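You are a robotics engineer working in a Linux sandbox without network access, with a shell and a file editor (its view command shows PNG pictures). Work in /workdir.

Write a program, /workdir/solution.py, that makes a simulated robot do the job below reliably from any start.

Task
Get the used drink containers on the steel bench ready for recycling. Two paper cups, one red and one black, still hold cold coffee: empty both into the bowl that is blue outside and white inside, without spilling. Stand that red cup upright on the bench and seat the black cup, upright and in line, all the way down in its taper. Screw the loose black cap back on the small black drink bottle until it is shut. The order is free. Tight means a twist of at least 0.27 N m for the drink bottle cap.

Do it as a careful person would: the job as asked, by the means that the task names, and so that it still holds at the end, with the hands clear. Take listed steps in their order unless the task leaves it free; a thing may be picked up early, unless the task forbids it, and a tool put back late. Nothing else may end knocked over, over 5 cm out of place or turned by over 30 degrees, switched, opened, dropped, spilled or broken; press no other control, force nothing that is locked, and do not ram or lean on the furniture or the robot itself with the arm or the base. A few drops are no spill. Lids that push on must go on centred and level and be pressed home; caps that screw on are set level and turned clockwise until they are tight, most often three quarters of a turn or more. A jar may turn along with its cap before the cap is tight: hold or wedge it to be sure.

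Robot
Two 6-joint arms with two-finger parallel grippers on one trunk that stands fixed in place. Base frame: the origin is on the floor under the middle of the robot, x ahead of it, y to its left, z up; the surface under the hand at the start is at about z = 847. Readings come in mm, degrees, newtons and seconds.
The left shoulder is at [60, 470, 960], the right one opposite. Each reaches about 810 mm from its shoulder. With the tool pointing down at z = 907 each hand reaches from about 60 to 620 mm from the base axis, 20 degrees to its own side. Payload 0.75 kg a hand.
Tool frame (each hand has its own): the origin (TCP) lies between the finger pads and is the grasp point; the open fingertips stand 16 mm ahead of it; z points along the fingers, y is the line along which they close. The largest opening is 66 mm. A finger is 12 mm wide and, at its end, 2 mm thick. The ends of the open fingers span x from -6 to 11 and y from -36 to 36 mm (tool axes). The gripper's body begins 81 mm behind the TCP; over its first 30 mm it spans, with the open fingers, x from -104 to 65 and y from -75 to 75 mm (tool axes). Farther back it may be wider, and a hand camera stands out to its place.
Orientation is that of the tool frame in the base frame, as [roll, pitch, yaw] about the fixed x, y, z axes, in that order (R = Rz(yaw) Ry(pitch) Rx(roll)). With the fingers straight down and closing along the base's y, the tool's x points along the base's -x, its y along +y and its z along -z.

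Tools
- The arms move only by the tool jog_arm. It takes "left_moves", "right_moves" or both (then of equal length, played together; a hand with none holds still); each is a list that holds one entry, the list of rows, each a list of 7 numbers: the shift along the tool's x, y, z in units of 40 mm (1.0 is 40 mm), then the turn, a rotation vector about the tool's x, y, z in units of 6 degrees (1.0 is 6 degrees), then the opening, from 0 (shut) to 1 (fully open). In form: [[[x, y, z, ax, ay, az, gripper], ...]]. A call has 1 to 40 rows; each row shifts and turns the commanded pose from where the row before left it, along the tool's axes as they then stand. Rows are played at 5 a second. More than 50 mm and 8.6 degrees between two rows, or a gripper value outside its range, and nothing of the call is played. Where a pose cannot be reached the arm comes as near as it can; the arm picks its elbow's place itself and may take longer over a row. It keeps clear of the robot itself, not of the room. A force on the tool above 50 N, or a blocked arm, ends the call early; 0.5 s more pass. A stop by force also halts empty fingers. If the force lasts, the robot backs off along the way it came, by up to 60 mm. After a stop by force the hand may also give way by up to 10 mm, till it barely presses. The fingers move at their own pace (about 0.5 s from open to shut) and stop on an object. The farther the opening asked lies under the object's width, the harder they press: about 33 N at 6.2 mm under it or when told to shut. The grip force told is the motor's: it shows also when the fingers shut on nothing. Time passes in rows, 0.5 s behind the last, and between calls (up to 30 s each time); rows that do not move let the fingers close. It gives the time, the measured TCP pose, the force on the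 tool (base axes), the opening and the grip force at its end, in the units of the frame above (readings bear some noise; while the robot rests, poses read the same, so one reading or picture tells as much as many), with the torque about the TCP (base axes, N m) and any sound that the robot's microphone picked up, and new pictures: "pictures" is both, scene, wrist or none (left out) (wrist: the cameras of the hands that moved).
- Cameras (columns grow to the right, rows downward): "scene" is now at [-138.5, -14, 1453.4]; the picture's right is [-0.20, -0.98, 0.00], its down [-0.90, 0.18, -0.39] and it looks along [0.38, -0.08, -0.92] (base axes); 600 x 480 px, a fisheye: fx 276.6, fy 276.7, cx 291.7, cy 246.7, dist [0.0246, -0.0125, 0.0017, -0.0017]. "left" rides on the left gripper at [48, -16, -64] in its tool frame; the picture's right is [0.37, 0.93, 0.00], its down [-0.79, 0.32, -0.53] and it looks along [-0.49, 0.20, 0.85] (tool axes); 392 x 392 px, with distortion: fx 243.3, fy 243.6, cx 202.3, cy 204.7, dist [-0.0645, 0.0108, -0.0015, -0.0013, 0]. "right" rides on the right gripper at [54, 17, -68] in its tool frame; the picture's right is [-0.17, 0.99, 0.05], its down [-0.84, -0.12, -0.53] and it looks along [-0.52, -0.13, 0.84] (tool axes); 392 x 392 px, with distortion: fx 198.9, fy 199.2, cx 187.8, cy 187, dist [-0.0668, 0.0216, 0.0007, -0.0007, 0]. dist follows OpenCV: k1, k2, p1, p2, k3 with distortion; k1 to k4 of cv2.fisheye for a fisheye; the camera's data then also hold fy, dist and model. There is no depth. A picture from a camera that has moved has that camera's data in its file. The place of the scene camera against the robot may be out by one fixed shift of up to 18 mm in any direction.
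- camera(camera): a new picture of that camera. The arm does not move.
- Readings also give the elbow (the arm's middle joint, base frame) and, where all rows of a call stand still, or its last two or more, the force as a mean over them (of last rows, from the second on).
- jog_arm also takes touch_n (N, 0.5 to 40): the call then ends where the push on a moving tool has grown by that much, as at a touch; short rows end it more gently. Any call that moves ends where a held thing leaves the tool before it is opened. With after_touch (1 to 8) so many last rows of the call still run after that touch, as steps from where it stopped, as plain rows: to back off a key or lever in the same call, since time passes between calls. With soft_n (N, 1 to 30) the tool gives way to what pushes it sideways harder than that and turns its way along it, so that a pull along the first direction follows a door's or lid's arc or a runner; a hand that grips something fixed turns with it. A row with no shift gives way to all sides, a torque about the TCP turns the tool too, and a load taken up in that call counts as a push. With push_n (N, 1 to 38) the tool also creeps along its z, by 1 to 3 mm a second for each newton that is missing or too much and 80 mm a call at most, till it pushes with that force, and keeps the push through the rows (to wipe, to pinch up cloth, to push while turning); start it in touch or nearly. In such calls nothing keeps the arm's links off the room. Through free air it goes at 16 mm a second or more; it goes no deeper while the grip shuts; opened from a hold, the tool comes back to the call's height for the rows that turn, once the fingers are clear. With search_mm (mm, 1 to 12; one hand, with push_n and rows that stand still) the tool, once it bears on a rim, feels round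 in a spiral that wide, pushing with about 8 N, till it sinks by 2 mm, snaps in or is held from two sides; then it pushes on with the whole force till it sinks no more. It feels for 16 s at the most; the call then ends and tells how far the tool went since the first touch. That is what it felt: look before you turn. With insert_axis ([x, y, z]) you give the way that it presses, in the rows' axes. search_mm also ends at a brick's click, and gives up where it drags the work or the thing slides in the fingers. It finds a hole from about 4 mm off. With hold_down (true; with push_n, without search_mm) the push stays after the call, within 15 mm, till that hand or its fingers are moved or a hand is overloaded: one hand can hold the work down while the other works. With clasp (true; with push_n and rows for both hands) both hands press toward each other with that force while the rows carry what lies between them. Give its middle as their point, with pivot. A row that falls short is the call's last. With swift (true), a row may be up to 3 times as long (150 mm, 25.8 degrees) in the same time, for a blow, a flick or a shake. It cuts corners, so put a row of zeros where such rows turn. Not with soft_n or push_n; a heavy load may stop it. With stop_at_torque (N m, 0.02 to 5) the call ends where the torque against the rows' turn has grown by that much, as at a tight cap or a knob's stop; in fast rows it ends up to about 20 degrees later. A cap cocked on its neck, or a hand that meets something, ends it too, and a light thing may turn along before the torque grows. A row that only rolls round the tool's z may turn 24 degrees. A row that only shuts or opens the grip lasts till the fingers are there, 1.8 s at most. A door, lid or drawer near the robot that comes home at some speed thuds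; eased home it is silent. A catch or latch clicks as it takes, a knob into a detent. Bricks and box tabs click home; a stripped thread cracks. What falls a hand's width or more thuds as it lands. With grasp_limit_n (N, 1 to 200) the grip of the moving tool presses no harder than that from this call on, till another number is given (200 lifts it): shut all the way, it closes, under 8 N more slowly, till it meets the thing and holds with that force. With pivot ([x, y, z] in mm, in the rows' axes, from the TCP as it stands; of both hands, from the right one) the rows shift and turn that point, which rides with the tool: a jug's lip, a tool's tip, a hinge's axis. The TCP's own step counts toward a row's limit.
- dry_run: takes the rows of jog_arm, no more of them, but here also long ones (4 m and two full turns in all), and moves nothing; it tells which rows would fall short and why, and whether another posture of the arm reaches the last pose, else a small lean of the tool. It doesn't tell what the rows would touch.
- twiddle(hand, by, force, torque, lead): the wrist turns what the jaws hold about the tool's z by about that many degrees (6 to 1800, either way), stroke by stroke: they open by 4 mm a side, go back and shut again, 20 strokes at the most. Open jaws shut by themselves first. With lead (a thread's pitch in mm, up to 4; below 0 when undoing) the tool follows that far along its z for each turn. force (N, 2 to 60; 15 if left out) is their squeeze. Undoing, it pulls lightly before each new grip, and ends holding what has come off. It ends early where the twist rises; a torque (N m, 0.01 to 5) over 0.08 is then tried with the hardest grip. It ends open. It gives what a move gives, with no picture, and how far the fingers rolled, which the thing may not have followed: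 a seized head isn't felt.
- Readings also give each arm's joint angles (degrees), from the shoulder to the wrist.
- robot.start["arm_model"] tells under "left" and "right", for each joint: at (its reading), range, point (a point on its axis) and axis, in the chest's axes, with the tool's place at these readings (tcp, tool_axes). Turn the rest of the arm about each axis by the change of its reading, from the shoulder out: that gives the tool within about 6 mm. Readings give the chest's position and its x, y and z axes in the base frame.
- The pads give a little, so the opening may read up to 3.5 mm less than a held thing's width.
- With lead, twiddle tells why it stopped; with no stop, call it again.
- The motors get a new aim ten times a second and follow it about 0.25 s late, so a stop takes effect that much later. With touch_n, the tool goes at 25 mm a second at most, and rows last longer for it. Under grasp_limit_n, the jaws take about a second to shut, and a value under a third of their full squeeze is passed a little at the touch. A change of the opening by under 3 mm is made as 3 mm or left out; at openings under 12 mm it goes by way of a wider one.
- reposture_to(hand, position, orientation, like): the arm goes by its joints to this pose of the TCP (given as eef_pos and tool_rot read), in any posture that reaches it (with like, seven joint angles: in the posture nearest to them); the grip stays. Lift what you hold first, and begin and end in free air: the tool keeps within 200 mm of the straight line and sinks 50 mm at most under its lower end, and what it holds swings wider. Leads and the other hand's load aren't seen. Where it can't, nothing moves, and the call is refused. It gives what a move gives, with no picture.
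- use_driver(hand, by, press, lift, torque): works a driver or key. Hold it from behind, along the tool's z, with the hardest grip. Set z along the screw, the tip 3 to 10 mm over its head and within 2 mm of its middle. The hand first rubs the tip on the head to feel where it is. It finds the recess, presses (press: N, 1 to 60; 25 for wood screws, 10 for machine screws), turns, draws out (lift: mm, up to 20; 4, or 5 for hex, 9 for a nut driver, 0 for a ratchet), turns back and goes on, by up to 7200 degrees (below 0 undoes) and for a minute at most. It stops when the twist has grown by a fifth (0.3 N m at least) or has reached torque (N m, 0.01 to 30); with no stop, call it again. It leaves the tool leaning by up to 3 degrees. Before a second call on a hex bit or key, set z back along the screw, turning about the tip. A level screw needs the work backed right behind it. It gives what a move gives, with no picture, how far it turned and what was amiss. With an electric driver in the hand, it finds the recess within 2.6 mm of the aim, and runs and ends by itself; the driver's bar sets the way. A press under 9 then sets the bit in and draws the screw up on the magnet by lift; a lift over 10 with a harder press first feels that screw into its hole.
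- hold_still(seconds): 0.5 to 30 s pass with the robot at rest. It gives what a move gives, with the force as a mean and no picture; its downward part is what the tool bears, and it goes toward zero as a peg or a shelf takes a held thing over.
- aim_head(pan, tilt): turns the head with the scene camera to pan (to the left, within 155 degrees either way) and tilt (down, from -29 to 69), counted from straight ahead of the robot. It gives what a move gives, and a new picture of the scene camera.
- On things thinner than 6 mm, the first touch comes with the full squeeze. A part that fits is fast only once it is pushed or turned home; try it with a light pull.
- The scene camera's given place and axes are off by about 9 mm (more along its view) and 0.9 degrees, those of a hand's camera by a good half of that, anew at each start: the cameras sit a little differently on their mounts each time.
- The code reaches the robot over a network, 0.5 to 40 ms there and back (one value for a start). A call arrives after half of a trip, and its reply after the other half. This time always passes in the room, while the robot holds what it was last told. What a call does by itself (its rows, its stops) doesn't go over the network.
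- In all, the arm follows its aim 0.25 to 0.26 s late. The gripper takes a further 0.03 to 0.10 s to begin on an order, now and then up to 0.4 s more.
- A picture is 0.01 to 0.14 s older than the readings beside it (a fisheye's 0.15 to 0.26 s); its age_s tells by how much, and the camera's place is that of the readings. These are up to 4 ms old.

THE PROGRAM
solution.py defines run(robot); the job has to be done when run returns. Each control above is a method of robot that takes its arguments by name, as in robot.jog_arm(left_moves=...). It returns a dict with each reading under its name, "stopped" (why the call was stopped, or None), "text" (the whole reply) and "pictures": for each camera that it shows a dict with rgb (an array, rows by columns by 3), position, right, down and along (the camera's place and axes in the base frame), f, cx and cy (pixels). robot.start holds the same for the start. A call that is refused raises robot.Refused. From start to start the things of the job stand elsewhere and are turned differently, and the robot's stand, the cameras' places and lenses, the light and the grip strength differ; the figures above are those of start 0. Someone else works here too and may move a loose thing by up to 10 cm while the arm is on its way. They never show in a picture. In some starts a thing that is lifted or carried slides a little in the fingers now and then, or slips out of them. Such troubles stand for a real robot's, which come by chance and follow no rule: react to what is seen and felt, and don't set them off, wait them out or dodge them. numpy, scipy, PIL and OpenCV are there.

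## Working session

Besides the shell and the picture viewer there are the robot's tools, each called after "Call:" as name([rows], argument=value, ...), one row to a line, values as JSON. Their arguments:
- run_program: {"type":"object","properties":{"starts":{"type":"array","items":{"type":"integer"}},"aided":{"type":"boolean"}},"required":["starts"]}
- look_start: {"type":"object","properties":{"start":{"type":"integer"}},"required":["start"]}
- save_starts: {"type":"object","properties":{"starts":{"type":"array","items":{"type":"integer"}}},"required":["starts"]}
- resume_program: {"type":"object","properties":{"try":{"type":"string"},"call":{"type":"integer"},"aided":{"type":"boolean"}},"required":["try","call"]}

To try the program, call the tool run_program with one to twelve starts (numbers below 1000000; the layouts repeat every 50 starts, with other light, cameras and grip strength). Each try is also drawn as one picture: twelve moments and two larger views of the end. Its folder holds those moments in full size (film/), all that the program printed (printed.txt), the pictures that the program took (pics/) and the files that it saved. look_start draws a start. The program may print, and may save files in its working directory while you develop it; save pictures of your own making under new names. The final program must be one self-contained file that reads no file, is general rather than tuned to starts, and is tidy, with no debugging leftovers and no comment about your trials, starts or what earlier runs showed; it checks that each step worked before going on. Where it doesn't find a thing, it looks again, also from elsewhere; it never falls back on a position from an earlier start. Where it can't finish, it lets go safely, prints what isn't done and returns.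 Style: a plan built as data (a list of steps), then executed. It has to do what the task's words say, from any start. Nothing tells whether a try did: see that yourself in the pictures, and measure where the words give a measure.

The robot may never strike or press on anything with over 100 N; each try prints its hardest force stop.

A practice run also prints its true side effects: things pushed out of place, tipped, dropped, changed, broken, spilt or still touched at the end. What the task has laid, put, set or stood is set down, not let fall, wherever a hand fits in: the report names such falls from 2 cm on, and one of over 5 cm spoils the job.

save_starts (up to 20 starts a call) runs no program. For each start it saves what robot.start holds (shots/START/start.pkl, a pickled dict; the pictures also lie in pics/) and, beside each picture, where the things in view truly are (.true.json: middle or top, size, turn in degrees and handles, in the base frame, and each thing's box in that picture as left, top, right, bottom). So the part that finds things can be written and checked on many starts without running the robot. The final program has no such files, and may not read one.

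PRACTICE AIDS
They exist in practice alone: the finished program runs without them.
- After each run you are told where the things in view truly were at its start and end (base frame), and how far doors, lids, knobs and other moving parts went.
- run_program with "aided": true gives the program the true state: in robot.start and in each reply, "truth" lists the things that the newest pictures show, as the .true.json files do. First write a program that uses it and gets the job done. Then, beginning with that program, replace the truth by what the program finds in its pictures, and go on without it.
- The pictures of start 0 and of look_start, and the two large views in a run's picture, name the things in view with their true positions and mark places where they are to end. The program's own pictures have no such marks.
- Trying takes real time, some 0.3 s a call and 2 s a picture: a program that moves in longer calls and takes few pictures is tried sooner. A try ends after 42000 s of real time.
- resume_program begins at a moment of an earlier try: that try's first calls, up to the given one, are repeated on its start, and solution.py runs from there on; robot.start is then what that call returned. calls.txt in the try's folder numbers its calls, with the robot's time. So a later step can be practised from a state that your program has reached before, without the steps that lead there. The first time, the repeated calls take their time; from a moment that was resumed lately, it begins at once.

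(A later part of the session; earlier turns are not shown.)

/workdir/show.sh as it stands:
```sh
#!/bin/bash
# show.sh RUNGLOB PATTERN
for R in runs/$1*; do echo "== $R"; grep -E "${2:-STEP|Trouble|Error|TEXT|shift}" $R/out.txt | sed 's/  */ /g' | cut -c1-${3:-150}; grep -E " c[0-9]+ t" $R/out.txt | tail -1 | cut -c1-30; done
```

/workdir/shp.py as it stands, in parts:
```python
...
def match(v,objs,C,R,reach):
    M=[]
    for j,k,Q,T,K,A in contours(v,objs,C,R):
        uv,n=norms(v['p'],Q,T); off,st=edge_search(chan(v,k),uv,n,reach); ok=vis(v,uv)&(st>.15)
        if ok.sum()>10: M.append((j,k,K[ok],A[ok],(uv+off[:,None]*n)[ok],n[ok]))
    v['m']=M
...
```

```bash
cd /workdir && cat > scrape.py <<'E'
import re,sys,glob
import numpy as np
for run in sys.argv[1:]:
  for R in sorted(glob.glob(f'runs/{run}_*')):
    L=[re.sub(r' +',' ',l) for l in open(R+'/out.txt')]
    for i,l in enumerate(L):
        if "'grasp_limit_n': 18" in l:
            # go back over calls
            rows=[];j=i-1
            while j>0:
                m=re.match(r' c(\d+) t\d+ \S+ ([lr]) (\d+)r .*?z([\d.]+) F \[(.*?)\] gap ([\d.]+) ([\d.]+)',L[j])
                if m:
                    s=L[j+1] if 'settle' in L[j+1] else ''
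                    e=re.search(r'\[(.*?)\]',s)
                    rows.append((int(m[1]),int(m[3]),float(m[4]),np.array(m[5].split(),float),float(m[6]),float(m[7]),np.array(e[1].split(),float) if e else np.zeros(3)))
                    if int(m[3])>=6: break
                j-=1
            rows=rows[::-1]
            ff=max(r[5] for r in rows); fm=max(np.linalg.norm(r[3]) for r in rows)
            if len(rows)>=6 or ff>.7:
                print(R[5:],'c',rows[0][0],'n',len(rows),'Fmax %.0f'%fm,'Fz',[int(r[3][2]) for r in rows][:9],'ff',[r[5] for r in rows][:9],'dz',[r[6][2] for r in rows][:7])
            else: print(R[5:],'ok',len(rows),end=' | ')
E
python3 scrape.py 030 031 033 034 041 | sed 's/np.float64(\([-0-9.]*\))/\1/g; s/[0-9]*_start[0-9]* ok [0-9]* | //g' | cut -c1-230
```

```text
030_start18 c 163 n 10 Fmax 18 Fz [6, 6, 0, -5, -6, 4, 1, 2, -6] ff [0.1, 0.1, 0.0, 0.1, 0.1, 0.0, 0.1, 0.0, 0.0] dz [1.5, -0.3, -0.7, -0.2, 1.7, 1.6, -0.6]
030_start23 c 179 n 9 Fmax 20 Fz [6, 5, 1, 1, 0, 4, -3, -7, -5] ff [0.0, 0.0, 0.1, 0.0, 0.0, 0.0, 0.1, 0.0, 0.1] dz [1.1, -0.8, 0.7, 0.5, 0.6, -0.5, -1.3]
030_start24 c 228 n 18 Fmax 25 Fz [9, 10, 8, 11, 10, 10, 10, 10, 12] ff [0.3, 3.6, 1.2, 1.1, 0.8, 0.8, 0.4, 0.5, 0.2] dz [0.7, 0.6, 0.3, 0.2, 0.2, 0.2, 0.2]
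030_start24 c 260 n 18 Fmax 27 Fz [9, 9, 7, 7, 9, 8, 7, 8, 11] ff [1.4, 3.4, 1.1, 0.5, 1.0, 1.2, 1.3, 1.1, 0.0] dz [0.7, 0.5, 0.8, 0.8, 0.8, 0.8, 0.8]
030_start26 c 210 n 7 Fmax 22 Fz [1, -6, 1, 5, -7, 4, -6] ff [0.0, 0.0, 0.1, 0.0, 0.0, 0.1, 0.1] dz [0.0, 2.2, 0.9, -3.0, 1.4, 0.3, 0.4]
030_start37 c 162 n 18 Fmax 19 Fz [5, 3, 3, 4, 3, 3, 3, 3, 3] ff [0.1, 0.1, 0.0, 0.1, 0.0, 0.0, 0.1, 0.1, 0.1] dz [0.2, -0.5, -0.5, -0.5, -0.5, -0.5, -0.5]
030_start38 c 167 n 7 Fmax 20 Fz [4, 4, 0, -4, -3, -3, -7] ff [0.1, 0.1, 0.1, 0.0, 0.1, 0.1, 0.0] dz [-1.1, -1.3, -1.3, -0.5, 0.5, 0.4, -0.4]
030_start39 c 257 n 8 Fmax 27 Fz [2, -7, -8, -8, 7, 7, 6, -6] ff [0.0, 0.1, 0.1, 0.0, 0.2, 0.0, 0.0, 0.0] dz [0.0, 1.8, 0.8, 1.1, -0.6, -0.3, -1.0]
030_start58 c 213 n 12 Fmax 29 Fz [5, 4, 6, 0, 1, -6, -2, -6, -4] ff [0.1, 0.1, 0.1, 0.1, 0.1, 0.1, 0.0, 0.0, 0.0] dz [1.7, 0.2, 0.4, -1.4, -0.9, 0.5, -0.1]
031_start33 c 181 n 8 Fmax 21 Fz [6, 6, -3, -7, -8, -6, -5, -5] ff [0.0, 0.0, 0.1, 0.1, 0.0, 0.0, 0.0, 0.2] dz [1.4, -1.9, -1.9, -0.9, -0.1, 0.9, -0.0]
031_start34 c 220 n 10 Fmax 26 Fz [5, -9, -5, -5, -7, -7, -7, -8, -7] ff [0.1, 0.1, 0.1, 0.1, 0.0, 0.0, 0.1, 0.1, 0.0] dz [0.0, 2.2, 1.1, -0.7, -0.7, -0.7, -0.7]
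031_start59 c 198 n 12 Fmax 24 Fz [3, 4, 8, -1, -2, -6, -8, -6, 4] ff [0.0, 0.6, 0.4, 0.1, 0.1, 0.4, 0.0, 0.0, 0.1] dz [0.4, 0.6, 0.4, -0.9, -0.5, -0.4, -0.2]
031_start61 c 207 n 8 Fmax 28 Fz [9, -1, -2, -7, -1, -2, 3, -2] ff [0.1, 0.1, 0.1, 0.0, 0.1, 0.1, 0.2, 0.1] dz [-1.8, -1.8, -1.7, -0.1, 1.5, 0.6, -2.1]
031_start71 c 231 n 9 Fmax 18 Fz [5, -6, -3, -5, -5, -8, -6, -4, 5] ff [0.1, 0.1, 0.1, 0.1, 0.0, 0.0, 0.1, 0.0, 0.0] dz [-0.6, -0.8, -0.9, -1.4, -1.3, -0.0, 1.4]
033_start51 c 190 n 7 Fmax 17 Fz [6, 4, -10, -8, -3, -2, -5] ff [0.0, 0.0, 0.0, 0.1, 0.0, 0.1, 0.1] dz [1.3, -1.9, -1.4, 0.4, 1.3, 0.7, 0.6]
033_start57 c 197 n 8 Fmax 26 Fz [6, 0, -7, -7, -8, -5, 0, -7] ff [0.0, 0.1, 0.0, 0.0, 0.0, 0.1, 0.1, 0.0] dz [2.5, -1.4, -1.3, 1.2, 1.2, 3.4, 0.4]
033_start58 c 236 n 6 Fmax 25 Fz [1, 0, 0, -2, -1, 0] ff [0.0, 0.1, 0.1, 0.0, 0.1, 0.1] dz [0.0, -0.5, -0.8, -0.4, 0.2, 0.1]
033_start59 c 176 n 10 Fmax 23 Fz [1, 6, -3, -1, 3, 3, 1, 7, 11] ff [0.1, 0.1, 0.1, 0.1, 0.0, 0.0, 0.0, 0.0, 0.0] dz [0.5, 0.7, 0.4, 0.5, 0.9, 0.9, 1.0]
033_start59 c 210 n 6 Fmax 28 Fz [6, 1, -1, -2, -2, 0] ff [0.0, 1.1, 0.5, 0.1, 0.1, 0.1] dz [0.3, -0.7, -0.8, -1.5, -1.0, 0.2]
033_start59 c 235 n 9 Fmax 29 Fz [5, 0, -4, 4, 0, -1, -1, -7, -7] ff [0.0, 0.0, 0.2, 0.1, 0.1, 0.1, 0.0, 0.0, 0.1] dz [1.1, -0.4, 2.6, 2.3, -1.3, -1.3, -0.7]
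033_start60 c 177 n 6 Fmax 19 Fz [6, 6, 3, -5, -2, 0] ff [0.1, 0.1, 0.6, 0.1, 0.1, 0.0] dz [3.2, 0.4, -1.1, -1.3, -0.2, -0.4]
033_start63 c 204 n 6 Fmax 17 Fz [6, 8, -2, -4, -4, -3] ff [0.1, 0.0, 0.0, 0.0, 0.0, 0.0] dz [-0.8, -1.3, -1.2, -0.8, -1.4, -0.6]
033_start63 c 234 n 8 Fmax 19 Fz [6, 5, -3, -8, -3, -2, -9, -8] ff [0.0, 0.0, 0.0, 0.1, 0.1, 0.1, 0.0, 0.0] dz [0.8, -0.6, -1.6, -0.1, 0.3, -0.6, 0.0]
033_start66 c 196 n 10 Fmax 15 Fz [5, 1, 2, 0, 0, 0, 2, 0, -1] ff [0.0, 0.0, 0.2, 0.0, 0.1, 0.1, 0.1, 0.1, 0.1] dz [2.1, 0.8, 0.6, 0.5, 0.5, 1.3, -1.9]
033_start72 c 192 n 8 Fmax 20 Fz [6, -1, -7, -7, -6, 4, 3, 0] ff [0.0, 0.1, 0.0, 0.1, 0.1, 0.1, 0.0, 0.1] dz [-0.1, -1.8, 0.4, 0.4, 1.9, 1.2, 0.1]
034_start105 c 214 n 14 Fmax 22 Fz [4, -2, -6, -4, -2, 0, 4, -1, 4] ff [0.0, 0.1, 0.3, 0.5, 0.0, 0.1, 0.0, 0.0, 0.2] dz [-0.9, -1.5, -1.5, -1.5, -0.2, 1.7, -1.3]
034_start109 c 255 n 11 Fmax 29 Fz [5, 1, -2, 0, 0, 0, -1, 0, 4] ff [0.0, 0.2, 0.2, 0.1, 0.1, 0.1, 0.1, 0.3, 0.1] dz [-0.5, -1.1, -1.0, 0.3, 1.0, -0.9, -1.4]
034_start35 c 215 n 11 Fmax 15 Fz [5, 4, 4, 5, 0, -4, -5, -8, -3] ff [0.2, 0.0, 0.0, 0.1, 0.0, 0.1, 0.0, 0.0, 0.1] dz [1.4, -0.6, -0.7, -1.3, -1.0, -1.0, -1.0]
034_start53 c 179 n 10 Fmax 15 Fz [5, 4, 3, 3, 2, -6, -4, -6, -6] ff [0.1, 0.1, 0.3, 1.4, 0.1, 0.1, 0.0, 0.1, 0.0] dz [-0.3, -0.7, -0.6, -0.7, -0.8, -1.1, -1.1]
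034_start54 c 187 n 6 Fmax 20 Fz [5, 6, 5, -5, -3, -10] ff [0.0, 0.0, 0.0, 0.0, 0.1, 0.0] dz [1.4, 1.4, -1.1, -2.3, -0.9, -0.7]
034_start56 c 197 n 8 Fmax 24 Fz [6, 3, 4, 3, 3, 1, 2, 3] ff [0.0, 0.1, 0.0, 0.1, 0.1, 0.0, 0.2, 0.0] dz [-0.2, -0.3, -0.4, -1.2, -1.2, -1.3, -1.2]
034_start62 c 182 n 7 Fmax 22 Fz [5, -3, -2, -5, -4, -4, -4] ff [0.1, 0.1, 0.0, 0.1, 0.1, 0.1, 0.0] dz [-0.9, -2.0, -0.3, -0.4, -0.5, -0.2, -0.1]
034_start67 c 187 n 6 Fmax 9 Fz [6, 8, 4, 5, 6, 6] ff [0.1, 0.1, 0.1, 0.0, 0.0, 0.0] dz [3.3, 0.7, 0.4, 0.2, 0.2, -0.4]
034_start77 c 201 n 6 Fmax 20 Fz [4, 3, -1, -8, -3, -5] ff [0.1, 0.1, 0.1, 0.1, 0.0, 0.0] dz [0.4, -1.5, -1.6, 0.6, -0.7, 0.0]
041_start35 c 78 n 6 Fmax 16 Fz [6, 4, 2, 0, -6, -1] ff [0.0, 0.0, 0.1, 0.0, 0.1, 0.1] dz [1.0, -1.3, -0.2, -0.3, 1.0, 0.1]
041_start36 c 70 n 10 Fmax 19 Fz [7, -2, -5, -4, -9, -7, -7, -8, -2] ff [0.2, 0.1, 0.1, 0.1, 0.1, 0.1, 0.0, 0.1, 0.0] dz [1.5, -1.7, -1.6, -1.0, -0.6, 0.3, 0.3]
041_start39 c 70 n 5 Fmax 19 Fz [7, -2, -2, -7, 1] ff [0.1, 0.9, 0.0, 0.1, 0.2] dz [0.6, -1.9, -1.4, 0.6, 0.3]
041_start53 c 76 n 8 Fmax 18 Fz [4, -3, -7, -3, -3, -2, 1, -1] ff [0.1, 0.2, 0.1, 0.1, 0.1, 0.1, 0.4, 0.0] dz [-0.1, -1.2, 1.6, 0.6, -0.8, -0.8, -0.8]
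041_start56 c 29 n 18 Fmax 49 Fz [11, 7, 11, 15, 15, 17, 21, 23, 26] ff [1.4, 2.6, 3.0, 4.4, 4.2, 4.5, 4.9, 5.6, 6.0] dz [1.6, 1.7, 1.7, 1.6, 1.6, 1.6, 1.7]
041_start56 c 73 n 10 Fmax 22 Fz [8, -2, -3, -3, -3, -1, 0, 0, 0] ff [0.3, 0.0, 0.1, 0.2, 0.1, 0.0, 0.0, 0.0, 0.3] dz [-0.0, -0.8, -0.9, 0.0, 0.0, 2.0, 0.8]
041_start61 c 67 n 18 Fmax 31 Fz [7, 12, 10, 10, 5, 6, 10, 17, 16] ff [0.3, 0.5, 0.3, 0.2, 0.6, 0.0, 6.7, 6.6, 6.8] dz [0.8, 0.8, 0.8, 0.8, 0.9, 0.9, 0.9]
041_start82 c 71 n 13 Fmax 19 Fz [6, 6, 3, -1, -3, -3, -4, -4, -4] ff [0.1, 0.1, 0.0, 0.1, 0.1, 0.0, 0.0, 0.0, 0.0] dz [3.6, 2.0, -0.0, -0.1, -0.9, -1.0, -1.0]
```

```bash
cd /workdir && cat src/c_world.py
```

```text
# ---------------------------------------------------------------- what is known

@dataclass
class Reading:
    pose: Pose
    joints: np.ndarray
    gap: float
    squeeze: float = 0.0
    twist: float = 0.0


def read_arms(reply):
    def read(hand):
        roll, pitch, yaw = reply[f"{hand}_tool_rot"]
        pose = Pose(np.array(reply[f"{hand}_eef_pos"]), turn(Z * yaw) @ turn(Y * pitch) @ turn(X * roll))
        return Reading(pose, np.delete(reply[f"{hand}_joint angles"], 2), reply[f"{hand}_finger_gap"],
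                       reply[f"{hand}_finger_force"], -pose.axis @ reply[f"{hand}_moment"])

    return {hand: read(hand) for hand in HANDS}


SLACK = np.array([0.18, 0.2, 0.2, 0.3, 0.3, 0.3])
DOUBTS = {"scene": [10] * 3 + [0.8] * 3, "bench": [8], **{name: [0, 0] for name in SHAPES},
          **{(hand, "joints"): [0.45] * 3 + [2.6] * 3 for hand in HANDS},
          **{(hand, "shift"): [9, 7, 5] for hand in HANDS},
          **{(hand, "slack"): SLACK for hand in HANDS}}
NOMINAL_BENCH = 850.0
FAIR_AGREEMENT, POOR_AGREEMENT = 0.55, 0.35
CLOSE_UP = 115.0
RACK_HEIGHT = 135.0


class World:
    """A Kalman filter over the errors of the scene camera and the arms, the bench's height and the things' places.

    An arm is off by a fixed angle in each joint, a fixed shift, and some slack that changes as it moves.
    """

    def __init__(self, readings):
        ends = np.cumsum([len(doubt) for doubt in DOUBTS.values()])
        self.part = {key: slice(end - len(doubt), end) for (key, doubt), end in zip(DOUBTS.items(), ends)}
        self.P = np.diag(np.concatenate(list(DOUBTS.values())) ** 2.0)
        self.x = np.zeros(len(self.P))
        self.x[self.part["bench"]] = NOMINAL_BENCH
        self.readings, self.mounts, self.held = readings, {}, {}
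        self.rack, self.blocked = np.r_[Z, 0][None], []
        self.shapes, self.standing, self.redness = dict(SHAPES), [], {name: [] for name in SHAPES}

    @property
    def bench(self):
        return self.x[self.part["bench"]][0]

    def place(self, name, x=None):
        x = self.x if x is None else x
        return np.r_[x[self.part[name]], x[self.part["bench"]]]

    def errors(self, hand, x=None):
        """By how much an arm's joints and its place are truly off their readings."""
        x = self.x if x is None else x
        return x[self.part[hand, "joints"]] + x[self.part[hand, "slack"]], x[self.part[hand, "shift"]]

    def tool(self, hand, readings=None, x=None):
        reading = (readings or self.readings)[hand]
        offsets, shift = self.errors(hand, x)
        told, true = links(hand, reading.joints)[2], links(hand, reading.joints + offsets)[2]
        return (true @ told.inverse() @ reading.pose).shifted(shift)

    def joints_for(self, hand, pose):
        """The joint readings at which the tool truly has this pose, or None."""
        offsets, shift = self.errors(hand)
        q = solve_joints(hand, pose.shifted(-shift))
        return None if q is None else q - offsets

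    def tool_at(self, hand, q):
        offsets, shift = self.errors(hand)
        return links(hand, q + offsets)[2].shifted(shift)

    def balls(self, hand, q, gap):
        offsets, shift = self.errors(hand)
        return arm_balls(hand, *links(hand, q + offsets), gap) + np.r_[shift, 0]

    def camera(self, view, x=None):
        if view.camera in HANDS:
            return self.tool(view.camera, view.readings, x) @ self.mounts[view.camera]
        error = (self.x if x is None else x)[self.part["scene"]]
        return view.told @ Pose(error[:3], turn(error[3:]))

    def fade(self, key, kept, doubt):
        """Keep only a share of what is known about a part of the state."""
        part = self.part[key]
        self.x[part] *= kept
        self.P[part] *= kept
        self.P[:, part] *= kept
        self.P[part, part] += (1 - kept ** 2) * np.diag(np.square(doubt))

    def follow(self, readings):
        for hand in HANDS:
            moved = np.abs(readings[hand].joints - self.readings[hand].joints).max()
            self.fade((hand, "slack"), np.exp(-np.sqrt(moved / 40)), SLACK)
        self.readings = readings

    def put(self, name, place, doubt):
        self.fade(name, 0, [doubt] * 2)
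        self.x[self.part[name]] = place[:2]
        self.standing = [other for other in SHAPES if other == name or other in self.standing]

    def loosen(self, name, doubt):
        """Allow for a thing having been nudged."""
        self.P[self.part[name], self.part[name]] += np.eye(2) * doubt ** 2

    def forget(self, name):
        self.standing = [other for other in self.standing if other != name]

    def stands_at(self, name, place):
        return name in self.standing and np.linalg.norm(self.place(name) - place) < 15

    def has_room(self, name, spot, margin=20):
        needed = self.shapes[name].radius + margin
        return all(np.linalg.norm(flat(spot - self.place(other))) > needed + self.shapes[other].radius
                   for other in self.standing if other != name)

    def carrier(self, name):
        return next((hand for hand, load in self.held.items() if load[0] == name), None)

    def imagined(self, places):
        """This world with empty hands and some things elsewhere, or gone if their place is None."""
        other = copy.copy(self)
        other.x, other.P, other.held = self.x.copy(), self.P.copy(), {}
        for name, place in places.items():
            other.forget(name)
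            if place is not None:
                other.put(name, place, 1.0)
        return other

    def mask(self, view, name=None, point=None):
        """The part of a picture in which nothing else hides what lies as far off as that point."""
        to_camera = self.camera(view).inverse()
        depth = np.inf if point is None else np.linalg.norm(to_camera(point))
        things = [(other, upright(self.place(other))) for other in self.standing]
        things += [(other, self.tool(hand, view.readings) @ grip) for hand, (other, grip) in self.held.items()]
        solids = [to_camera(pose(self.shapes[other].rings())) for other, pose in things
                  if other != name and np.linalg.norm(to_camera(pose(self.shapes[other].middle))) < depth]
        balls = []
        for hand, reading in view.readings.items():
            tool = to_camera @ self.tool(hand, view.readings)
            solids += [tool(finger_corners(reading.gap, side, (0, 30, 50, 60, 70))) for side in (-1, 1)]
            if hand != view.camera:
                body = self.balls(hand, reading.joints, reading.gap)[FINGER_BALLS:]
                balls += [(c, r) for c, r in zip(to_camera(body[:, :3]), body[:, 3])
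                          if depth > CLOSE_UP or np.linalg.norm(c) < depth]
        return view.open_mask(solids, balls)

    def sight(self, view, name):
        """Learn from a standing thing in a picture. Gives over 0 if it is seen, under 0 if missed, 0 if unclear."""
        shape = self.shapes[name]

        def expected(x):
            return self.camera(view, x).inverse() @ upright(self.place(name, x))

        def offset(other):
            return np.r_[other(shape.middle) - pose(shape.middle), np.degrees(np.cross(pose.axis, other.axis))]

        pose = expected(self.x)
        eye, middle = pose.inverse().p, pose(shape.middle)
        elevation = 90 - angle_between(eye, Z)
        if angle_between(middle, Z) > 60 or elevation > shape.steepest_view:
            return 0.0
        mask = self.mask(view, name, self.place(name) + shape.middle)
        if sample(mask, view.pixels(pose(shape.outline(eye, 40)[0]))).mean() < 0.45:
            return 0.0
        J = np.column_stack([offset(expected(self.x + 0.01 * e)) / 0.01 for e in np.eye(len(self.x))])
        spread = J @ self.P @ J.T
        fit = fit_thing(view, mask, shape, pose, spread[:3, :3])
        suits, red = looks(view, mask, shape, fit.pose)
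        noise = fit.covariance + np.diag([0.5 ** 2 + (0.002 * np.linalg.norm(middle)) ** 2] * 3 + [1.5 ** 2] * 3)
        noise[:3, :3] += 0.02 ** 2 * np.outer(middle, middle)
        noise *= 30 if elevation < shape.mirrored_under else shape.vagueness
        weight, miss = np.linalg.inv(spread + noise), offset(fit.pose)
        trace("sight", view, name, shape, fit, pose, mask, suits, red, miss, miss @ weight @ miss)  # DEV
        if suits and POOR_AGREEMENT < fit.agreement < FAIR_AGREEMENT and np.linalg.norm(middle) < 1.2 * CLOSE_UP:
            return 0.0
        if not suits or fit.agreement < FAIR_AGREEMENT or fit.seen < 0.35 or miss @ weight @ miss > 25:
            return -0.2
        gain = self.P @ J.T @ weight
        self.x, self.P = self.x + gain @ miss, self.P - gain @ J @ self.P
        self.P = (self.P + self.P.T) / 2
        self.redness[name].append(red)
        return (fit.agreement - FAIR_AGREEMENT + 0.05) * fit.seen

    def sight_in_hand(self, view, name, grip):
        """How a thing sits in the fingers, from their camera's picture; None if it isn't seen there."""
        shape, mount = self.shapes[name], self.mounts[view.camera]
        mask = self.mask(view, name, (self.tool(view.camera) @ grip)(shape.middle))
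        best = FAIR_AGREEMENT, None
        for doubt, play, leans, favour in ((0.4, 0.3, [0], 0.15), (2.5, 1.0, [0], 0.0), (5.0, 1.0, shape.swings, -0.1)):
            for lean, give in itertools.product(leans, shape.gives):
                pose = mount.inverse() @ grip.turned(turn(Y * lean), Z)
                pinch = np.eye(3) - give * np.outer(grip.R[1], grip.R[1])
                fit = fit_thing(view, mask, shape, pose, np.eye(3) * doubt ** 2, pinch, play)
                if fit.seen > 0.2 and fit.agreement > max(FAIR_AGREEMENT, best[0] - favour):
                    best = fit.agreement + favour, mount @ fit.pose
                    chosen = fit, doubt  # DEV
            if best[0] > 0.88:
                break
        trace("sight", view, name, shape, chosen[0], mount.inverse() @ grip, mask, True, 0, np.r_[best[1](shape.middle) - grip(shape.middle), turn_vector(swing(grip.axis, best[1].axis))], -chosen[1]) if best[1] else trace("UNSEEN in hand", name)  # DEV
        return best[1]

    def sight_mouth(self, view, near):
        """The place of the bottle whose open mouth a hand's camera sees from above; None if it doesn't."""
        camera, lip = self.camera(view), near + Z * (BOTTLE.height + 2)
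        fit = fit_thing(view, self.mask(view, "bottle", lip), MOUTH, camera.inverse() @ upright(lip), np.eye(3) * 9)
        ray, drop = camera.R @ fit.pose.p, lip[2] - camera.p[2]
        trace("sight", view, "mouth", MOUTH, fit, camera.inverse() @ upright(lip), None, True, 0, camera(fit.pose.p) - lip, 0)  # DEV
        if fit.agreement < 0.7 or fit.seen < 0.4 or abs(ray[2] - drop) > 12:
            return None
        return near + flat(camera.p + ray * drop / ray[2] - lip)

    def rim_spacing(self, view):
        """How far the rims of the stacked cups lie apart, by the dark band between them; infinite if it isn't seen."""
        lower_rim = self.camera(view).inverse() @ upright(self.place("red cup") + Z * (CUP.height + 2))
        mask = self.mask(view, "red cup", self.place("red cup") + CUP_STACK.middle)
        spacings = NESTED_CUP + np.arange(-6, 20, 2)
        bands = [replace(CUP, profile=((25.3, 0), (CUP.radius, spacing))) for spacing in spacings]
        scores = np.array([fit_thing(view, mask, band, lower_rim, np.eye(3) * 4, play=0.5).agreement for band in bands])
        return np.median(spacings[scores > scores.max() - 0.08]) if scores.max() > 0.62 else np.inf

    def shows_coffee(self, view, name):
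        """Whether a picture from above shows a dark pool in the mouth of a standing cup."""
        shape, place = self.shapes[name], self.place(name)
        mouth = place + shape.surface(shape.height, np.arange(0, 2 * np.pi, 0.3)) * [0.75, 0.75, 1]
        shades = colours_within(view, self.mask(view, name, place), self.camera(view).inverse()(mouth))[:, RED]
        trace("coffee", len(shades), len(shades) and np.mean(shades < 0.35 * np.percentile(shades, 90)))  # DEV
        return len(shades) > 60 and np.mean(shades < 0.35 * np.percentile(shades, 90)) > 0.15

    def follow_up(self, name, views):
        """Whether a missed thing is found near by. If not, and the bench is bare where it stood, it is forgotten."""
        place, radii = self.place(name), np.array([0.8, 1]) * self.shapes[name].radii[0]
        if self.find(name, views, place):
            return True
        if any(self.bareness(view, self.mask(view, name), place, radii) > 0.9 for view in views):
            self.forget(name)
        return False

    def bareness(self, view, mask, place, radii):
        """The share of these circles round a place that a picture shows as plain bench, of all that it shows."""
        radius, radians = grid(radii, np.arange(0, 2 * np.pi, 0.15)).T
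        points = place + np.column_stack([radius * np.cos(radians), radius * np.sin(radians), 0 * radius])
        pixels = view.pixels(self.camera(view).inverse()(points))
        seen = sample(mask, pixels)
        return (sample(view.plain, pixels) * seen).sum() / max(seen.sum(), 0.3 * len(seen))

    def candidates(self, name, view, near):
        """Places where a picture shows the thing's outline, with plain bench round it and no other thing."""
        shape, mask, camera = self.shapes[name], self.mask(view, name), self.camera(view)
        region = (np.array([520, 0, self.bench]), (312, 480)) if near is None else (near, (96, 96))
        for place in search_bench(view, mask, shape, camera, *region):
            room = min((np.linalg.norm(place - self.place(other)) - self.shapes[other].radii[0] - shape.radii[0]
                        for other in self.standing if other != name), default=0)
            beside = mask * view.open_mask([camera.inverse()(place + shape.rings())])
            free = 0 <= room < 400 and self.from_rack(place + Z * 40) > -20
            if free and self.bareness(view, beside, place, shape.radius + np.array([8, 16, 24])) > 0.5:
                yield place

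    def find(self, name, views, near=None):
        """Search the pictures for a thing, and put it where they bear it out best."""
        best, tried = (0.18, None), []
        for view in views:
            for place in itertools.islice(self.candidates(name, view, near), 6):
                if any(np.linalg.norm(place - p) < 20 for p in tried):
                    continue
                tried.append(place)
                trial = copy.deepcopy(self)
                trial.put(name, place, 15.0)
                merit = sum(trial.sight(v, name) for v in sorted(views, key=lambda v: v is not view))
                trace("candidate", name, trial.place(name), merit)  # DEV
                if merit > best[0]:
                    best = merit, trial
        if best[1]:
            vars(self).update(vars(best[1]))
        return best[1] is not None

    def find_rack(self, view):
        """Put planes round the wire dish rack, the one other tall thing within the arms' reach."""
        wires, to_camera = view.wirework(self.mask(view)), self.camera(view).inverse()
        cells = grid(np.arange(300, 1200, 6), np.arange(-700, 700, 6), [self.bench]).reshape(150, -1, 3)
        covered = np.min([sample(wires, view.pixels(to_camera(cells + Z * h))) for h in (16, 110)], axis=0) > 0.5
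        if covered.sum() > 300:
            self.rack = ConvexHull(np.vstack([cells[covered], cells[covered] + Z * RACK_HEIGHT])).equations

    def from_rack(self, points):
        return (points @ self.rack[:, :3].T + self.rack[:, 3]).max(-1)

    def sort_cups(self):
        """Give the redder cup the name of the red one."""
        if np.mean(self.redness["red cup"]) < np.mean(self.redness["black cup"]):
            for table in (self.part, self.redness):
                table["red cup"], table["black cup"] = table["black cup"], table["red cup"]

    def learn_mount(self, hand, views):
        """Find where a hand's camera sits, from pictures of the open fingers before changing grounds."""
        view = views[-1]
        told = view.readings[hand].pose.inverse() @ view.told
        fit = fit_mount(view, np.mean([v.planes[1] for v in views], axis=0), told, view.readings[hand].gap)
        trace("mount", hand, fit.agreement, fit.pose.inverse().p - told.p)  # DEV
        self.mounts[hand] = fit.pose.inverse() if fit.agreement > FAIR_AGREEMENT else told
```

```bash
cd /workdir && for s in 61 77 81 82; do ./show.sh 041_start$s "^ *(stroke|twist|Trouble)" 90; done; grep -n "def finger_corners" -A12 src/a_geom.py; cat regrips.py
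```

```text
== runs/041_start61
 stroke 82.10 0.01 v35 TRUE cap-bottle [-1.0 1.0 79.0] yaw 47.0 146.0 tilt 1 2 est err [10
 twist 83.40 0.44 29.00 v36 TRUE cap-bottle [-1.0 0.0 79.0] yaw 47.0 146.0 tilt 0 3 est er
  c155 t209 w296/13 reposture_
== runs/041_start77
 stroke 88.40 -0.08 v41 TRUE cap-bottle [-1.0 -2.0 79.0] yaw 130.0 -27.0 tilt 1 2 est err 
 twist 90.00 0.28 29.50 v42 TRUE cap-bottle [-1.0 0.0 78.0] yaw 129.0 -29.0 tilt 0 2 est e
 twist 90.90 0.52 29.50 v43 TRUE cap-bottle [ 0.0 0.0 78.0] yaw 129.0 -30.0 tilt 0 2 est e
  c178 t232 w348/15 reposture_
== runs/041_start81
 stroke 120.80 0.10 v37 TRUE cap-bottle [ 0.0 0.0 79.0] yaw -83.0 -16.0 tilt 0 2 est err [
 stroke -125.50 -0.15 v39 TRUE cap-bottle [ 0.0 0.0 79.0] yaw -100.0 -44.0 tilt 0 1 est er
 twist -124.30 0.22 29.20 v40 TRUE cap-bottle [ 0.0 0.0 79.0] yaw -100.0 -45.0 tilt 0 2 es
 twist -122.30 0.20 29.20 v41 TRUE cap-bottle [ 0.0 0.0 79.0] yaw -100.0 -47.0 tilt 0 2 es
 twist -121.20 0.40 29.20 v42 TRUE cap-bottle [ 0.0 0.0 79.0] yaw -100.0 -48.0 tilt 0 2 es
 twist -120.10 0.70 29.60 v43 TRUE cap-bottle [ 0.0 0.0 79.0] yaw -100.0 -49.0 tilt 0 2 es
  c150 t239 w349/24 reposture_
== runs/041_start82
 stroke 120.80 0.07 v36 TRUE cap-bottle [ 0.0 0.0 78.0] yaw -77.0 -43.0 tilt 0 1 est err [
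 stroke -142.60 -0.09 v38 TRUE cap-bottle [ 0.0 -1.0 79.0] yaw -85.0 -54.0 tilt 1 2 est er
 twist -140.50 0.10 29.60 v39 TRUE cap-bottle [ 1.0 -1.0 79.0] yaw -85.0 -56.0 tilt 1 2 es
 twist -138.70 0.11 29.60 v40 TRUE cap-bottle [ 1.0 -1.0 79.0] yaw -85.0 -57.0 tilt 1 2 es
 twist -137.30 0.34 29.60 v41 TRUE cap-bottle [ 1.0 -1.0 79.0] yaw -85.0 -59.0 tilt 1 2 es
 twist -136.40 0.56 29.60 v42 TRUE cap-bottle [ 1.0 -1.0 79.0] yaw -85.0 -59.0 tilt 1 2 es
  c165 t240 w361/17 reposture_
160:def finger_corners(gap, side, backs):
161-    """Corners of a finger's cross sections, so far behind its tip, in the tool frame."""
162-    return np.array([(x, side * (gap / 2 + y), FINGERTIP - b) for b in backs
163-                     for x in (-1.4 - 0.35 * b, 8.2 + 0.212 * b) for y in (0.095 * b, 2.7 + 0.411 * b)])
164-
165-
166-def finger_edges(gap):
167-    """Points and tangents along the fingers' outline as the hand's camera sees it, in the tool frame."""
168-    lines = (((-1.42, 0, FINGERTIP), (-0.35, 0.095, -1), np.linspace(3, 50, 16), 1),
169-             ((-1.42, 0, FINGERTIP), (1, 0, 0), np.linspace(2, 7.7, 6), -1),
170-             ((8.21, 2.68, FINGERTIP), (0.212, 0.411, -1), np.linspace(3, 26, 12), -1))
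171-    points, tangents = [], []
172-    for side, (start, way, steps, sense) in itertools.product((-1, 1), lines):
from dev import *
for r in sorted(sum([glob.glob(f'runs/{a}*') for a in sys.argv[1:]],[])):
    L=pickle.load(open(r+'/log.pkl','rb')); h=None
    for c,a,x in L['calls']:
        if 'stop_at_torque' in a and not h: h='left' if 'left_moves' in a else 'right'
    if not h: continue
    w=World(None); w.x=L['x']; S=[s for s in L['snaps'].values() if s['held'].get(h,[0])[0]=='cap'][-1]
    w.x=np.array(S['x']); g=Pose(*map(np.array,S['held'][h][1])); o=[]; last=None
    for c,a,x in L['calls']:
        if 'clock' in x: R=read_arms(x); continue
        T=[t for t in x['truth'] if 'drink' in t['name']]
        if len(T)<2: continue
        tool=w.tool(h,R); cap=np.array(T[1]['centre'],float)
        if a['kind']=='over': off=cap-tool(g(CAP.middle)); o=[]
        s=f"{a['kind'][:2]} {tool.inverse()(cap-off)} t{T[0]['tilt']}"
        if a['kind']=='twist': last=s
        elif a['kind']!='edge' and len(o)<3: o.append(s)
    print(r[5:],h[0],*o,last)
```

```bash
cd /workdir && cat src/e_rig.py src/g_cups.py
```

```text
# ---------------------------------------------------------------- looking round

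def about_shoulder(hand, inward, reach, height, pitch, splay=0.0):
    """A tool pose, with the arm swung so far toward the middle and the fingers so much less."""
    heading = -SIDE[hand] * inward
    return Pose(flat(shoulder(hand)) + turn(Z * heading) @ X * reach + Z * height,
                tool_axes(heading + SIDE[hand] * splay, pitch))


PARKED = (0, 240, 1157, 90)
LOOKOUTS = ((50, 340, 1130, 88), (66, 390, 1090, 68, 30), (35, 430, 1110, 80, -30))


class Rig:
    """The robot, with what is known of its world."""

    def __init__(self, robot):
        self.robot, self.world = robot, World(read_arms(robot.start))
        self.arms = {hand: Arm(self, hand) for hand in HANDS}
        self.homes, self.bare_spots = {}, []

    def call(self, control, **arguments):
        reply = getattr(self.robot, control)(**arguments)
        self.world.follow(read_arms(reply))
        trace("call", control, arguments, reply)  # DEV
        return reply

    def check_loads(self):
        """Notice a thing that has left the fingers: they have closed as far as they were told, without a push."""
        for hand, (name, grip) in self.world.held.items():
            arm = self.arms[hand]
            slack = arm.reading.gap < arm.opening * FULL_GAP + 1 and arm.reading.squeeze < 0.7
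            if slack or arm.reading.gap < 1.1 * self.world.shapes[name].radius:
                del self.world.held[hand]
                self.world.put(name, (arm.pose @ grip).p, 15.0)
                raise Trouble(f"the {name} slipped out of the {hand} hand")

    def picture(self, camera):
        return View(camera, self.robot.camera(camera=camera)["pictures"][camera], self.world.readings)

    def study(self, view):
        """Learn from a picture. Tells for each thing that it should show whether it does, there or near by."""
        world = self.world
        scores = {name: world.sight(view, name) for name in world.standing}
        second_opinion = view.camera in HANDS and min(scores.values(), default=0) < 0
        views = [self.picture("scene"), view] if second_opinion else [view]
        return {name: score > 0 or world.follow_up(name, views) for name, score in scores.items() if score}

    def look(self, camera):
        return self.study(self.picture(camera))

    def park(self, hand):
        arm, parked = self.arms[hand], about_shoulder(hand, *PARKED)
        if arm.pose.apart(parked)[0] > 50:
            arm.travel(parked)
            arm.reset_command()

    def at_rest(self, places):
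        """The world as it would be with both arms parked and some things elsewhere."""
        world = self.world.imagined(places)
        poses = {hand: about_shoulder(hand, *PARKED) for hand in HANDS}
        world.readings = {hand: Reading(pose, solve_joints(hand, pose), FULL_GAP) for hand, pose in poses.items()}
        return world

    def pictures_from_lookouts(self, hand):
        views = []
        for lookout in LOOKOUTS:
            with contextlib.suppress(Trouble):
                self.arms[hand].travel(about_shoulder(hand, *lookout))
            views.append(self.picture(hand))
        self.park(hand)
        return views

    def locate(self, *names):
        """Bring the places of these things up to date, looking for lost ones from all sides; gives the overview."""
        world, overview = self.world, self.picture("scene")
        shown = self.study(overview)
        for name in names:
            if name in world.standing and shown.get(name, True):
                continue
            views = [view for hand in HANDS if hand not in world.held
                     for view in self.pictures_from_lookouts(hand)] + [self.picture("scene")]
            if not world.find(name, views):
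                raise Trouble(f"the {name} is nowhere to be seen")
        self.note_bare_spots(overview)
        return overview

    def note_bare_spots(self, overview):
        """List the places, among those where the things were found, at which the bench is plain."""
        area = cv2.convexHull(np.array([home[:2] for home in self.homes.values()], np.float32))
        mask = cv2.erode(self.world.mask(overview), np.ones((7, 7)))
        self.bare_spots = []
        for spot in grid(np.arange(250, 700, 25), np.arange(-350, 351, 25), [self.world.bench]):
            outside = -cv2.pointPolygonTest(area, spot[:2].tolist(), True)
            radii = np.arange(3, np.clip(38 + outside, 32, 55), 4)
            if outside < 75 and self.world.bareness(overview, mask, spot, radii) > 0.97:
                self.bare_spots.append(spot)

    def free_spots(self, name, world):
        """The places at which a thing has room to stand."""
        return [spot for spot in [world.place(name)] + self.bare_spots if world.has_room(name, spot)]

    def survey(self):
        """Find all things, and learn from them how the arms and cameras truly stand."""
        world = self.world
        for hand in HANDS:
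            self.park(hand)
        overview = View("scene", self.call("aim_head", pan=0, tilt=42)["pictures"]["scene"], world.readings)
        for name in SHAPES:
            if name != "cap" and name not in world.standing:
                world.find(name, [overview])
        views = []
        for hand in HANDS:
            at_start = View(hand, self.robot.start["pictures"][hand], read_arms(self.robot.start))
            own = self.pictures_from_lookouts(hand) + [at_start]
            world.learn_mount(hand, own)
            views += own
        now = world.readings
        for view in views:
            world.follow(view.readings)
            for name in world.standing:
                world.sight(view, name)
        world.follow(now)
        for name in SHAPES:
            if name not in world.standing and not world.find(name, [overview] + views):
                raise Trouble(f"the {name} is nowhere to be seen")
        world.sort_cups()
        world.find_rack(overview)
        self.homes = {name: world.place(name) for name in SHAPES}


# ---------------------------------------------------------------- the cups

POURING_PACE = 11.0
DRAINED_TILT = 92.0
PRESSING_GRIPS = [grip_at(NESTED_CUP + 56, pitch, (0, 0, 0)) for pitch in (35, 45)]


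def pour_poses(grip, bowl, heading, side, steepest, short):
    """Tool poses that tip a cup forward and to one side, with its lip a little short of the bowl's middle.

    The farther forward it tips, the better the stream clears the lower finger, and the steeper the tool must stand.
    """
    level, ahead = holding(grip, bowl, heading).R, turn(Z * heading) @ X
    sine, cosine = -level[2, 2], np.hypot(*level[:2, 2])
    poses = []
    for tilt in np.radians(np.linspace(0.01, 108, 13)):
        fall = sine * np.cos(tilt) + cosine * np.sin(tilt) * np.cos(np.radians(45))
        fall = np.clip(fall, np.sin(np.radians(26)), np.sin(np.radians(steepest)))
        lip = np.arccos(np.clip((fall - sine * np.cos(tilt)) / (cosine * np.sin(tilt)), 0, 1))
        R = turn(turn(Z * (90 + side * np.degrees(lip))) @ ahead * np.degrees(tilt)) @ level
        R = turn(Z * (heading - heading_of(R[:, 2]))) @ R
        cup = Pose(np.zeros(3), R) @ grip
        stream = cup(Z * CUP.height) + unit(flat(cup.axis)) * (CUP.radius * cup.axis[2] + 6) + short * ahead
        poses.append(Pose(bowl - flat(stream) + Z * (BOWL.height + 12 - cup(CUP.rings())[:, 2].min()), R))
    return poses


def ways_to_pour(planner, grip, bowl):
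    """The cost of each manner of pouring, and its arguments for pour_poses."""
    return [(planner.cost(*pour_poses(grip, bowl, heading, side, *style)[::2]) + extra, (heading, side, *style))
            for heading in headings(planner.hand, bowl) for side in (-1, 1)
            for *style, extra in ((58, 3, 0), (50, 10, 0.25), (43, 17, 0.7), (36, 26, 1.8))]


def best_pours(world, name):
    """For each hand and grip that can empty a cup: the cost, the hand, the grip and the tool's poses."""
    bowl, pours = world.place("bowl"), []
    for hand, grip in itertools.product(HANDS, CUP_GRIPS):
        cost, manner = cheapest(ways_to_pour(Planner(world, hand, [name], (name, grip)), grip, bowl))
        if cost < np.inf:
            pours.append((cost, hand, grip, pour_poses(grip, bowl, *manner)))
    if not pours:
        raise Trouble("no hand can pour into the bowl")
    return pours


def carry_over(rig, hand, target, plan):
    """Carry a cup to the first of the poses that plan(grip, place) gives for a thing, and give these poses.

    The thing is looked at from a little way off and from above, and followed if it has been moved.
    """
    world, arm = rig.world, rig.arms[hand]
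    for _ in range(4):
        if target not in world.standing:
            break
        place = world.place(target)
        over = plan(world.held[hand][1], place)[0]
        stand_off = over.shifted(-unit(flat(over.axis)) * (world.shapes[target].radius + 45))
        if Planner(world, hand).cost(stand_off) < np.inf:
            arm.travel(stand_off)
            world.loosen(target, 1.5)
            check_grip(rig, hand)
        if world.stands_at(target, place):
            arm.travel(plan(world.held[hand][1], world.place(target))[0])
            grip = check_grip(rig, hand)
            rig.look("scene")
            if world.stands_at(target, place):
                return plan(grip, world.place(target))
    raise Trouble(f"the {target} isn't where it was")


def empty_cup(rig, name):
    """Take a cup, first moving it to where the better hand for pouring gets at it, and tip it out over the bowl."""
    world = rig.world
    rig.locate(name, "bowl")
    pours = best_pours(world, name)

    def best_pourer(place):
        return cheapest((cost - cheapest(pours)[0] + reach_cost(world, hand, name, grip, place), hand, grip, poses[0])
                        for cost, hand, grip, poses in pours)

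    def plan(grip, bowl):
        cost, manner = best_reached(arm, ways_to_pour(Planner(world, hand), grip, bowl),
                                    lambda manner: pour_poses(grip, bowl, *manner)[0])
        if cost == np.inf:
            raise Trouble(f"the {hand} hand can't pour into the bowl")
        trace("pour", hand, cost, np.array(manner))  # DEV
        return pour_poses(grip, bowl, *manner)

    carry_out(rig, *plan_shift(rig, world, name, lambda place: best_pourer(place)[0]))
    _, hand, grip, onward = best_pourer(world.place(name))
    arm = rig.arms[hand]
    take(rig, hand, name, grip, onward)
    poses = carry_over(rig, hand, "bowl", plan)
    arm.slide(*poses, pace=POURING_PACE)
    rig.call("hold_still", seconds=2.5)
    tilt = angle_between(arm.pose.R @ check_grip(rig, hand, around=False).axis, Z)
    trace("tilt", tilt)  # DEV
    reached = int(np.argmin([arm.pose.apart(pose)[1] for pose in poses]))
    arm.slide(*poses[reached::-1], pace=BRISK)
    if tilt < DRAINED_TILT:
        raise Trouble(f"the {name} didn't tip far enough")


def nesting_poses(grip, place, heading):
    """Tool poses with a cup over the one at a place, as deep in it as the fingertips allow, and left behind."""
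    fingertips = grip.inverse()(finger_corners(0, 1, [0]))[:, 2].min()
    over, inside = (holding(grip, place + Z * height, heading)
                    for height in (CUP.height + 14, max(CUP.height + 5 - fingertips, NESTED_CUP)))
    return over, inside, backed_off(inside, HOVER)


def ways_to_nest(world, hand, grip, place):
    planner = Planner(world, hand, ["red cup", "black cup"], ("black cup", grip))
    return [(planner.cost(*nesting_poses(grip, place, heading)), heading) for heading in headings(hand, place)]


def stand_red_cup(rig):
    """Stand the red cup where the black one can be put into it, and out of the way of the work that follows."""
    hand = rig.world.carrier("red cup")
    if not hand:
        return rig.locate("red cup")
    resting, cleared = rig.at_rest({}), rig.at_rest({"black cup": None})
    _, pourer, grip, pour = cheapest(
        (cost + min(reach_cost(resting, side, "black cup", grip), WORTH_A_MOVE), side, grip, poses)
        for cost, side, grip, poses in best_pours(cleared, "black cup"))
    _, capping = plan_capping(rig, cleared)

    def hindrance(spot):
        then, later = resting.imagined({"red cup": spot}), cleared.imagined({"red cup": spot})
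        costs = [reach_cost(then, pourer, "black cup", grip),
                 Planner(later, pourer, (), ("black cup", grip)).cost(*pour[::4])]
        return np.minimum(costs + (capping.costs(later) if capping else []), 6).sum()

    def cost_at(spot):
        return min(cheapest(ways_to_nest(cleared, pourer, grip, spot))[0], 4) + hindrance(spot) - least

    least = hindrance(None)
    put_away(rig, hand, cost_at)
    rig.park(hand)


def check_red_cup(rig):
    if rig.world.shows_coffee(rig.locate("red cup"), "red cup"):
        empty_cup(rig, "red cup")
        stand_red_cup(rig)
        raise Trouble("there was coffee left in the red cup")


def nest_cups(rig):
    """Lower the black cup into the red one, and leave it there."""
    world = rig.world

    def best_nester(place):
        return cheapest((cost + cheapest(ways_to_nest(world, hand, grip, place))[0], hand, grip)
                        for cost, hand, grip in takes)

    def plan(grip, place):
        cost, heading = best_reached(arm, ways_to_nest(world, hand, grip, place),
                                     lambda heading: nesting_poses(grip, place, heading)[0])
        if cost == np.inf:
            raise Trouble(f"the {hand} hand can't get over the red cup")
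        return nesting_poses(grip, place, heading)

    hand = world.carrier("black cup")
    if not hand:
        rig.locate("red cup", "black cup")
        takes = [(reach_cost(world, hand, "black cup", grip), hand, grip) for hand in HANDS for grip in CUP_GRIPS]
        carry_out(rig, *plan_shift(rig, world, "red cup", lambda place: best_nester(place)[0]))
        _, hand, grip = best_nester(world.place("red cup"))
        take(rig, hand, "black cup", grip)
    arm = rig.arms[hand]
    over, inside, _ = carry_over(rig, hand, "red cup", plan)
    arm.move_to(over)
    arm.slide(inside)
    trace("nested", arm.pose.p - inside.p)  # DEV
    if (arm.pose @ check_grip(rig, hand, around=False)).p[2] > world.bench + CUP.height - 8:
        arm.slide(arm.pose.shifted(Z * 20))
        raise Trouble("the black cup didn't go into the red one")
    world.shapes["red cup"] = CUP_STACK
    world.loosen("red cup", 3.0)
    let_go(rig, hand)


def press_cup_home(rig):
    """Take the upper cup by its rim, push it down until the fingers slide, and measure how it sits."""
    world = rig.world
    _, hand, grip = cheapest((reach_cost(world, hand, "red cup", grip)
                              + np.linalg.norm(rig.arms[hand].pose.p - world.place("red cup")) / 100, hand, grip)
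                             for hand in HANDS for grip in PRESSING_GRIPS)
    arm = rig.arms[hand]
    close_on(rig, hand, "red cup", grip)
    lower_to_touch(arm, arm.pose, 4)
    let_go(rig, hand)
    view = rig.picture(hand)
    spacing = world.rim_spacing(view) if rig.study(view).get("red cup") else np.inf
    trace("sits", spacing, rig)  # DEV
    if spacing > NESTED_CUP + 4:
        raise Trouble("the black cup isn't seen to sit right down in the red one")
    rig.park(hand)
```

```bash
cd /workdir; for R in runs/041*; do echo -n "$R: "; grep -E "grasp_limit_n': (7|22)\}" $R/out.txt | sed 's/  */ /g; s/TEXT.*//' | sed -E 's/.*limit_n.: ([0-9]+).*gap/\1:/' | tr '\n' '|'; echo; done
```

```text
runs/041_start26: 7: 44.70 8.20 |7: 45.10 6.30 |7: 55.80 0.00 |22: 40.00 16.80 |
runs/041_start34: 7: 44.90 5.50 |7: 42.80 5.30 |7: 55.90 0.00 |22: 39.20 19.00 |
runs/041_start35: 7: 44.60 4.50 |7: 45.80 4.40 |7: 55.70 0.00 |22: 40.70 19.80 |
runs/041_start36: 7: 46.30 5.10 |7: 44.60 4.40 |7: 55.60 0.10 |7: 45.90 7.50 |22: 41.80 16.80 |
runs/041_start39: 7: 44.90 5.40 |7: 45.80 5.20 |7: 55.90 0.00 |7: 45.50 6.50 |22: 41.40 17.70 |
runs/041_start53: 7: 45.40 3.20 |7: 43.80 6.60 |7: 56.30 0.10 |7: 43.40 6.60 |22: 39.70 18.30 |
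runs/041_start56: 7: 45.50 4.10 |7: 56.30 0.10 |22: 41.80 17.60 |
runs/041_start58: 
runs/041_start61: 7: 46.50 5.20 |7: 46.90 5.20 |7: 56.00 0.00 |22: 44.10 17.90 |
runs/041_start77: 7: 45.00 4.90 |7: 46.20 4.70 |7: 56.20 0.00 |22: 40.50 18.50 |
runs/041_start81: 7: 44.50 8.50 |7: 44.90 8.40 |7: 55.80 0.10 |7: 43.90 4.60 |22: 40.10 19.30 |
runs/041_start82: 7: 44.10 4.90 |7: 44.50 4.70 |7: 56.20 0.10 |7: 44.50 4.20 |22: 42.20 17.90 |
```

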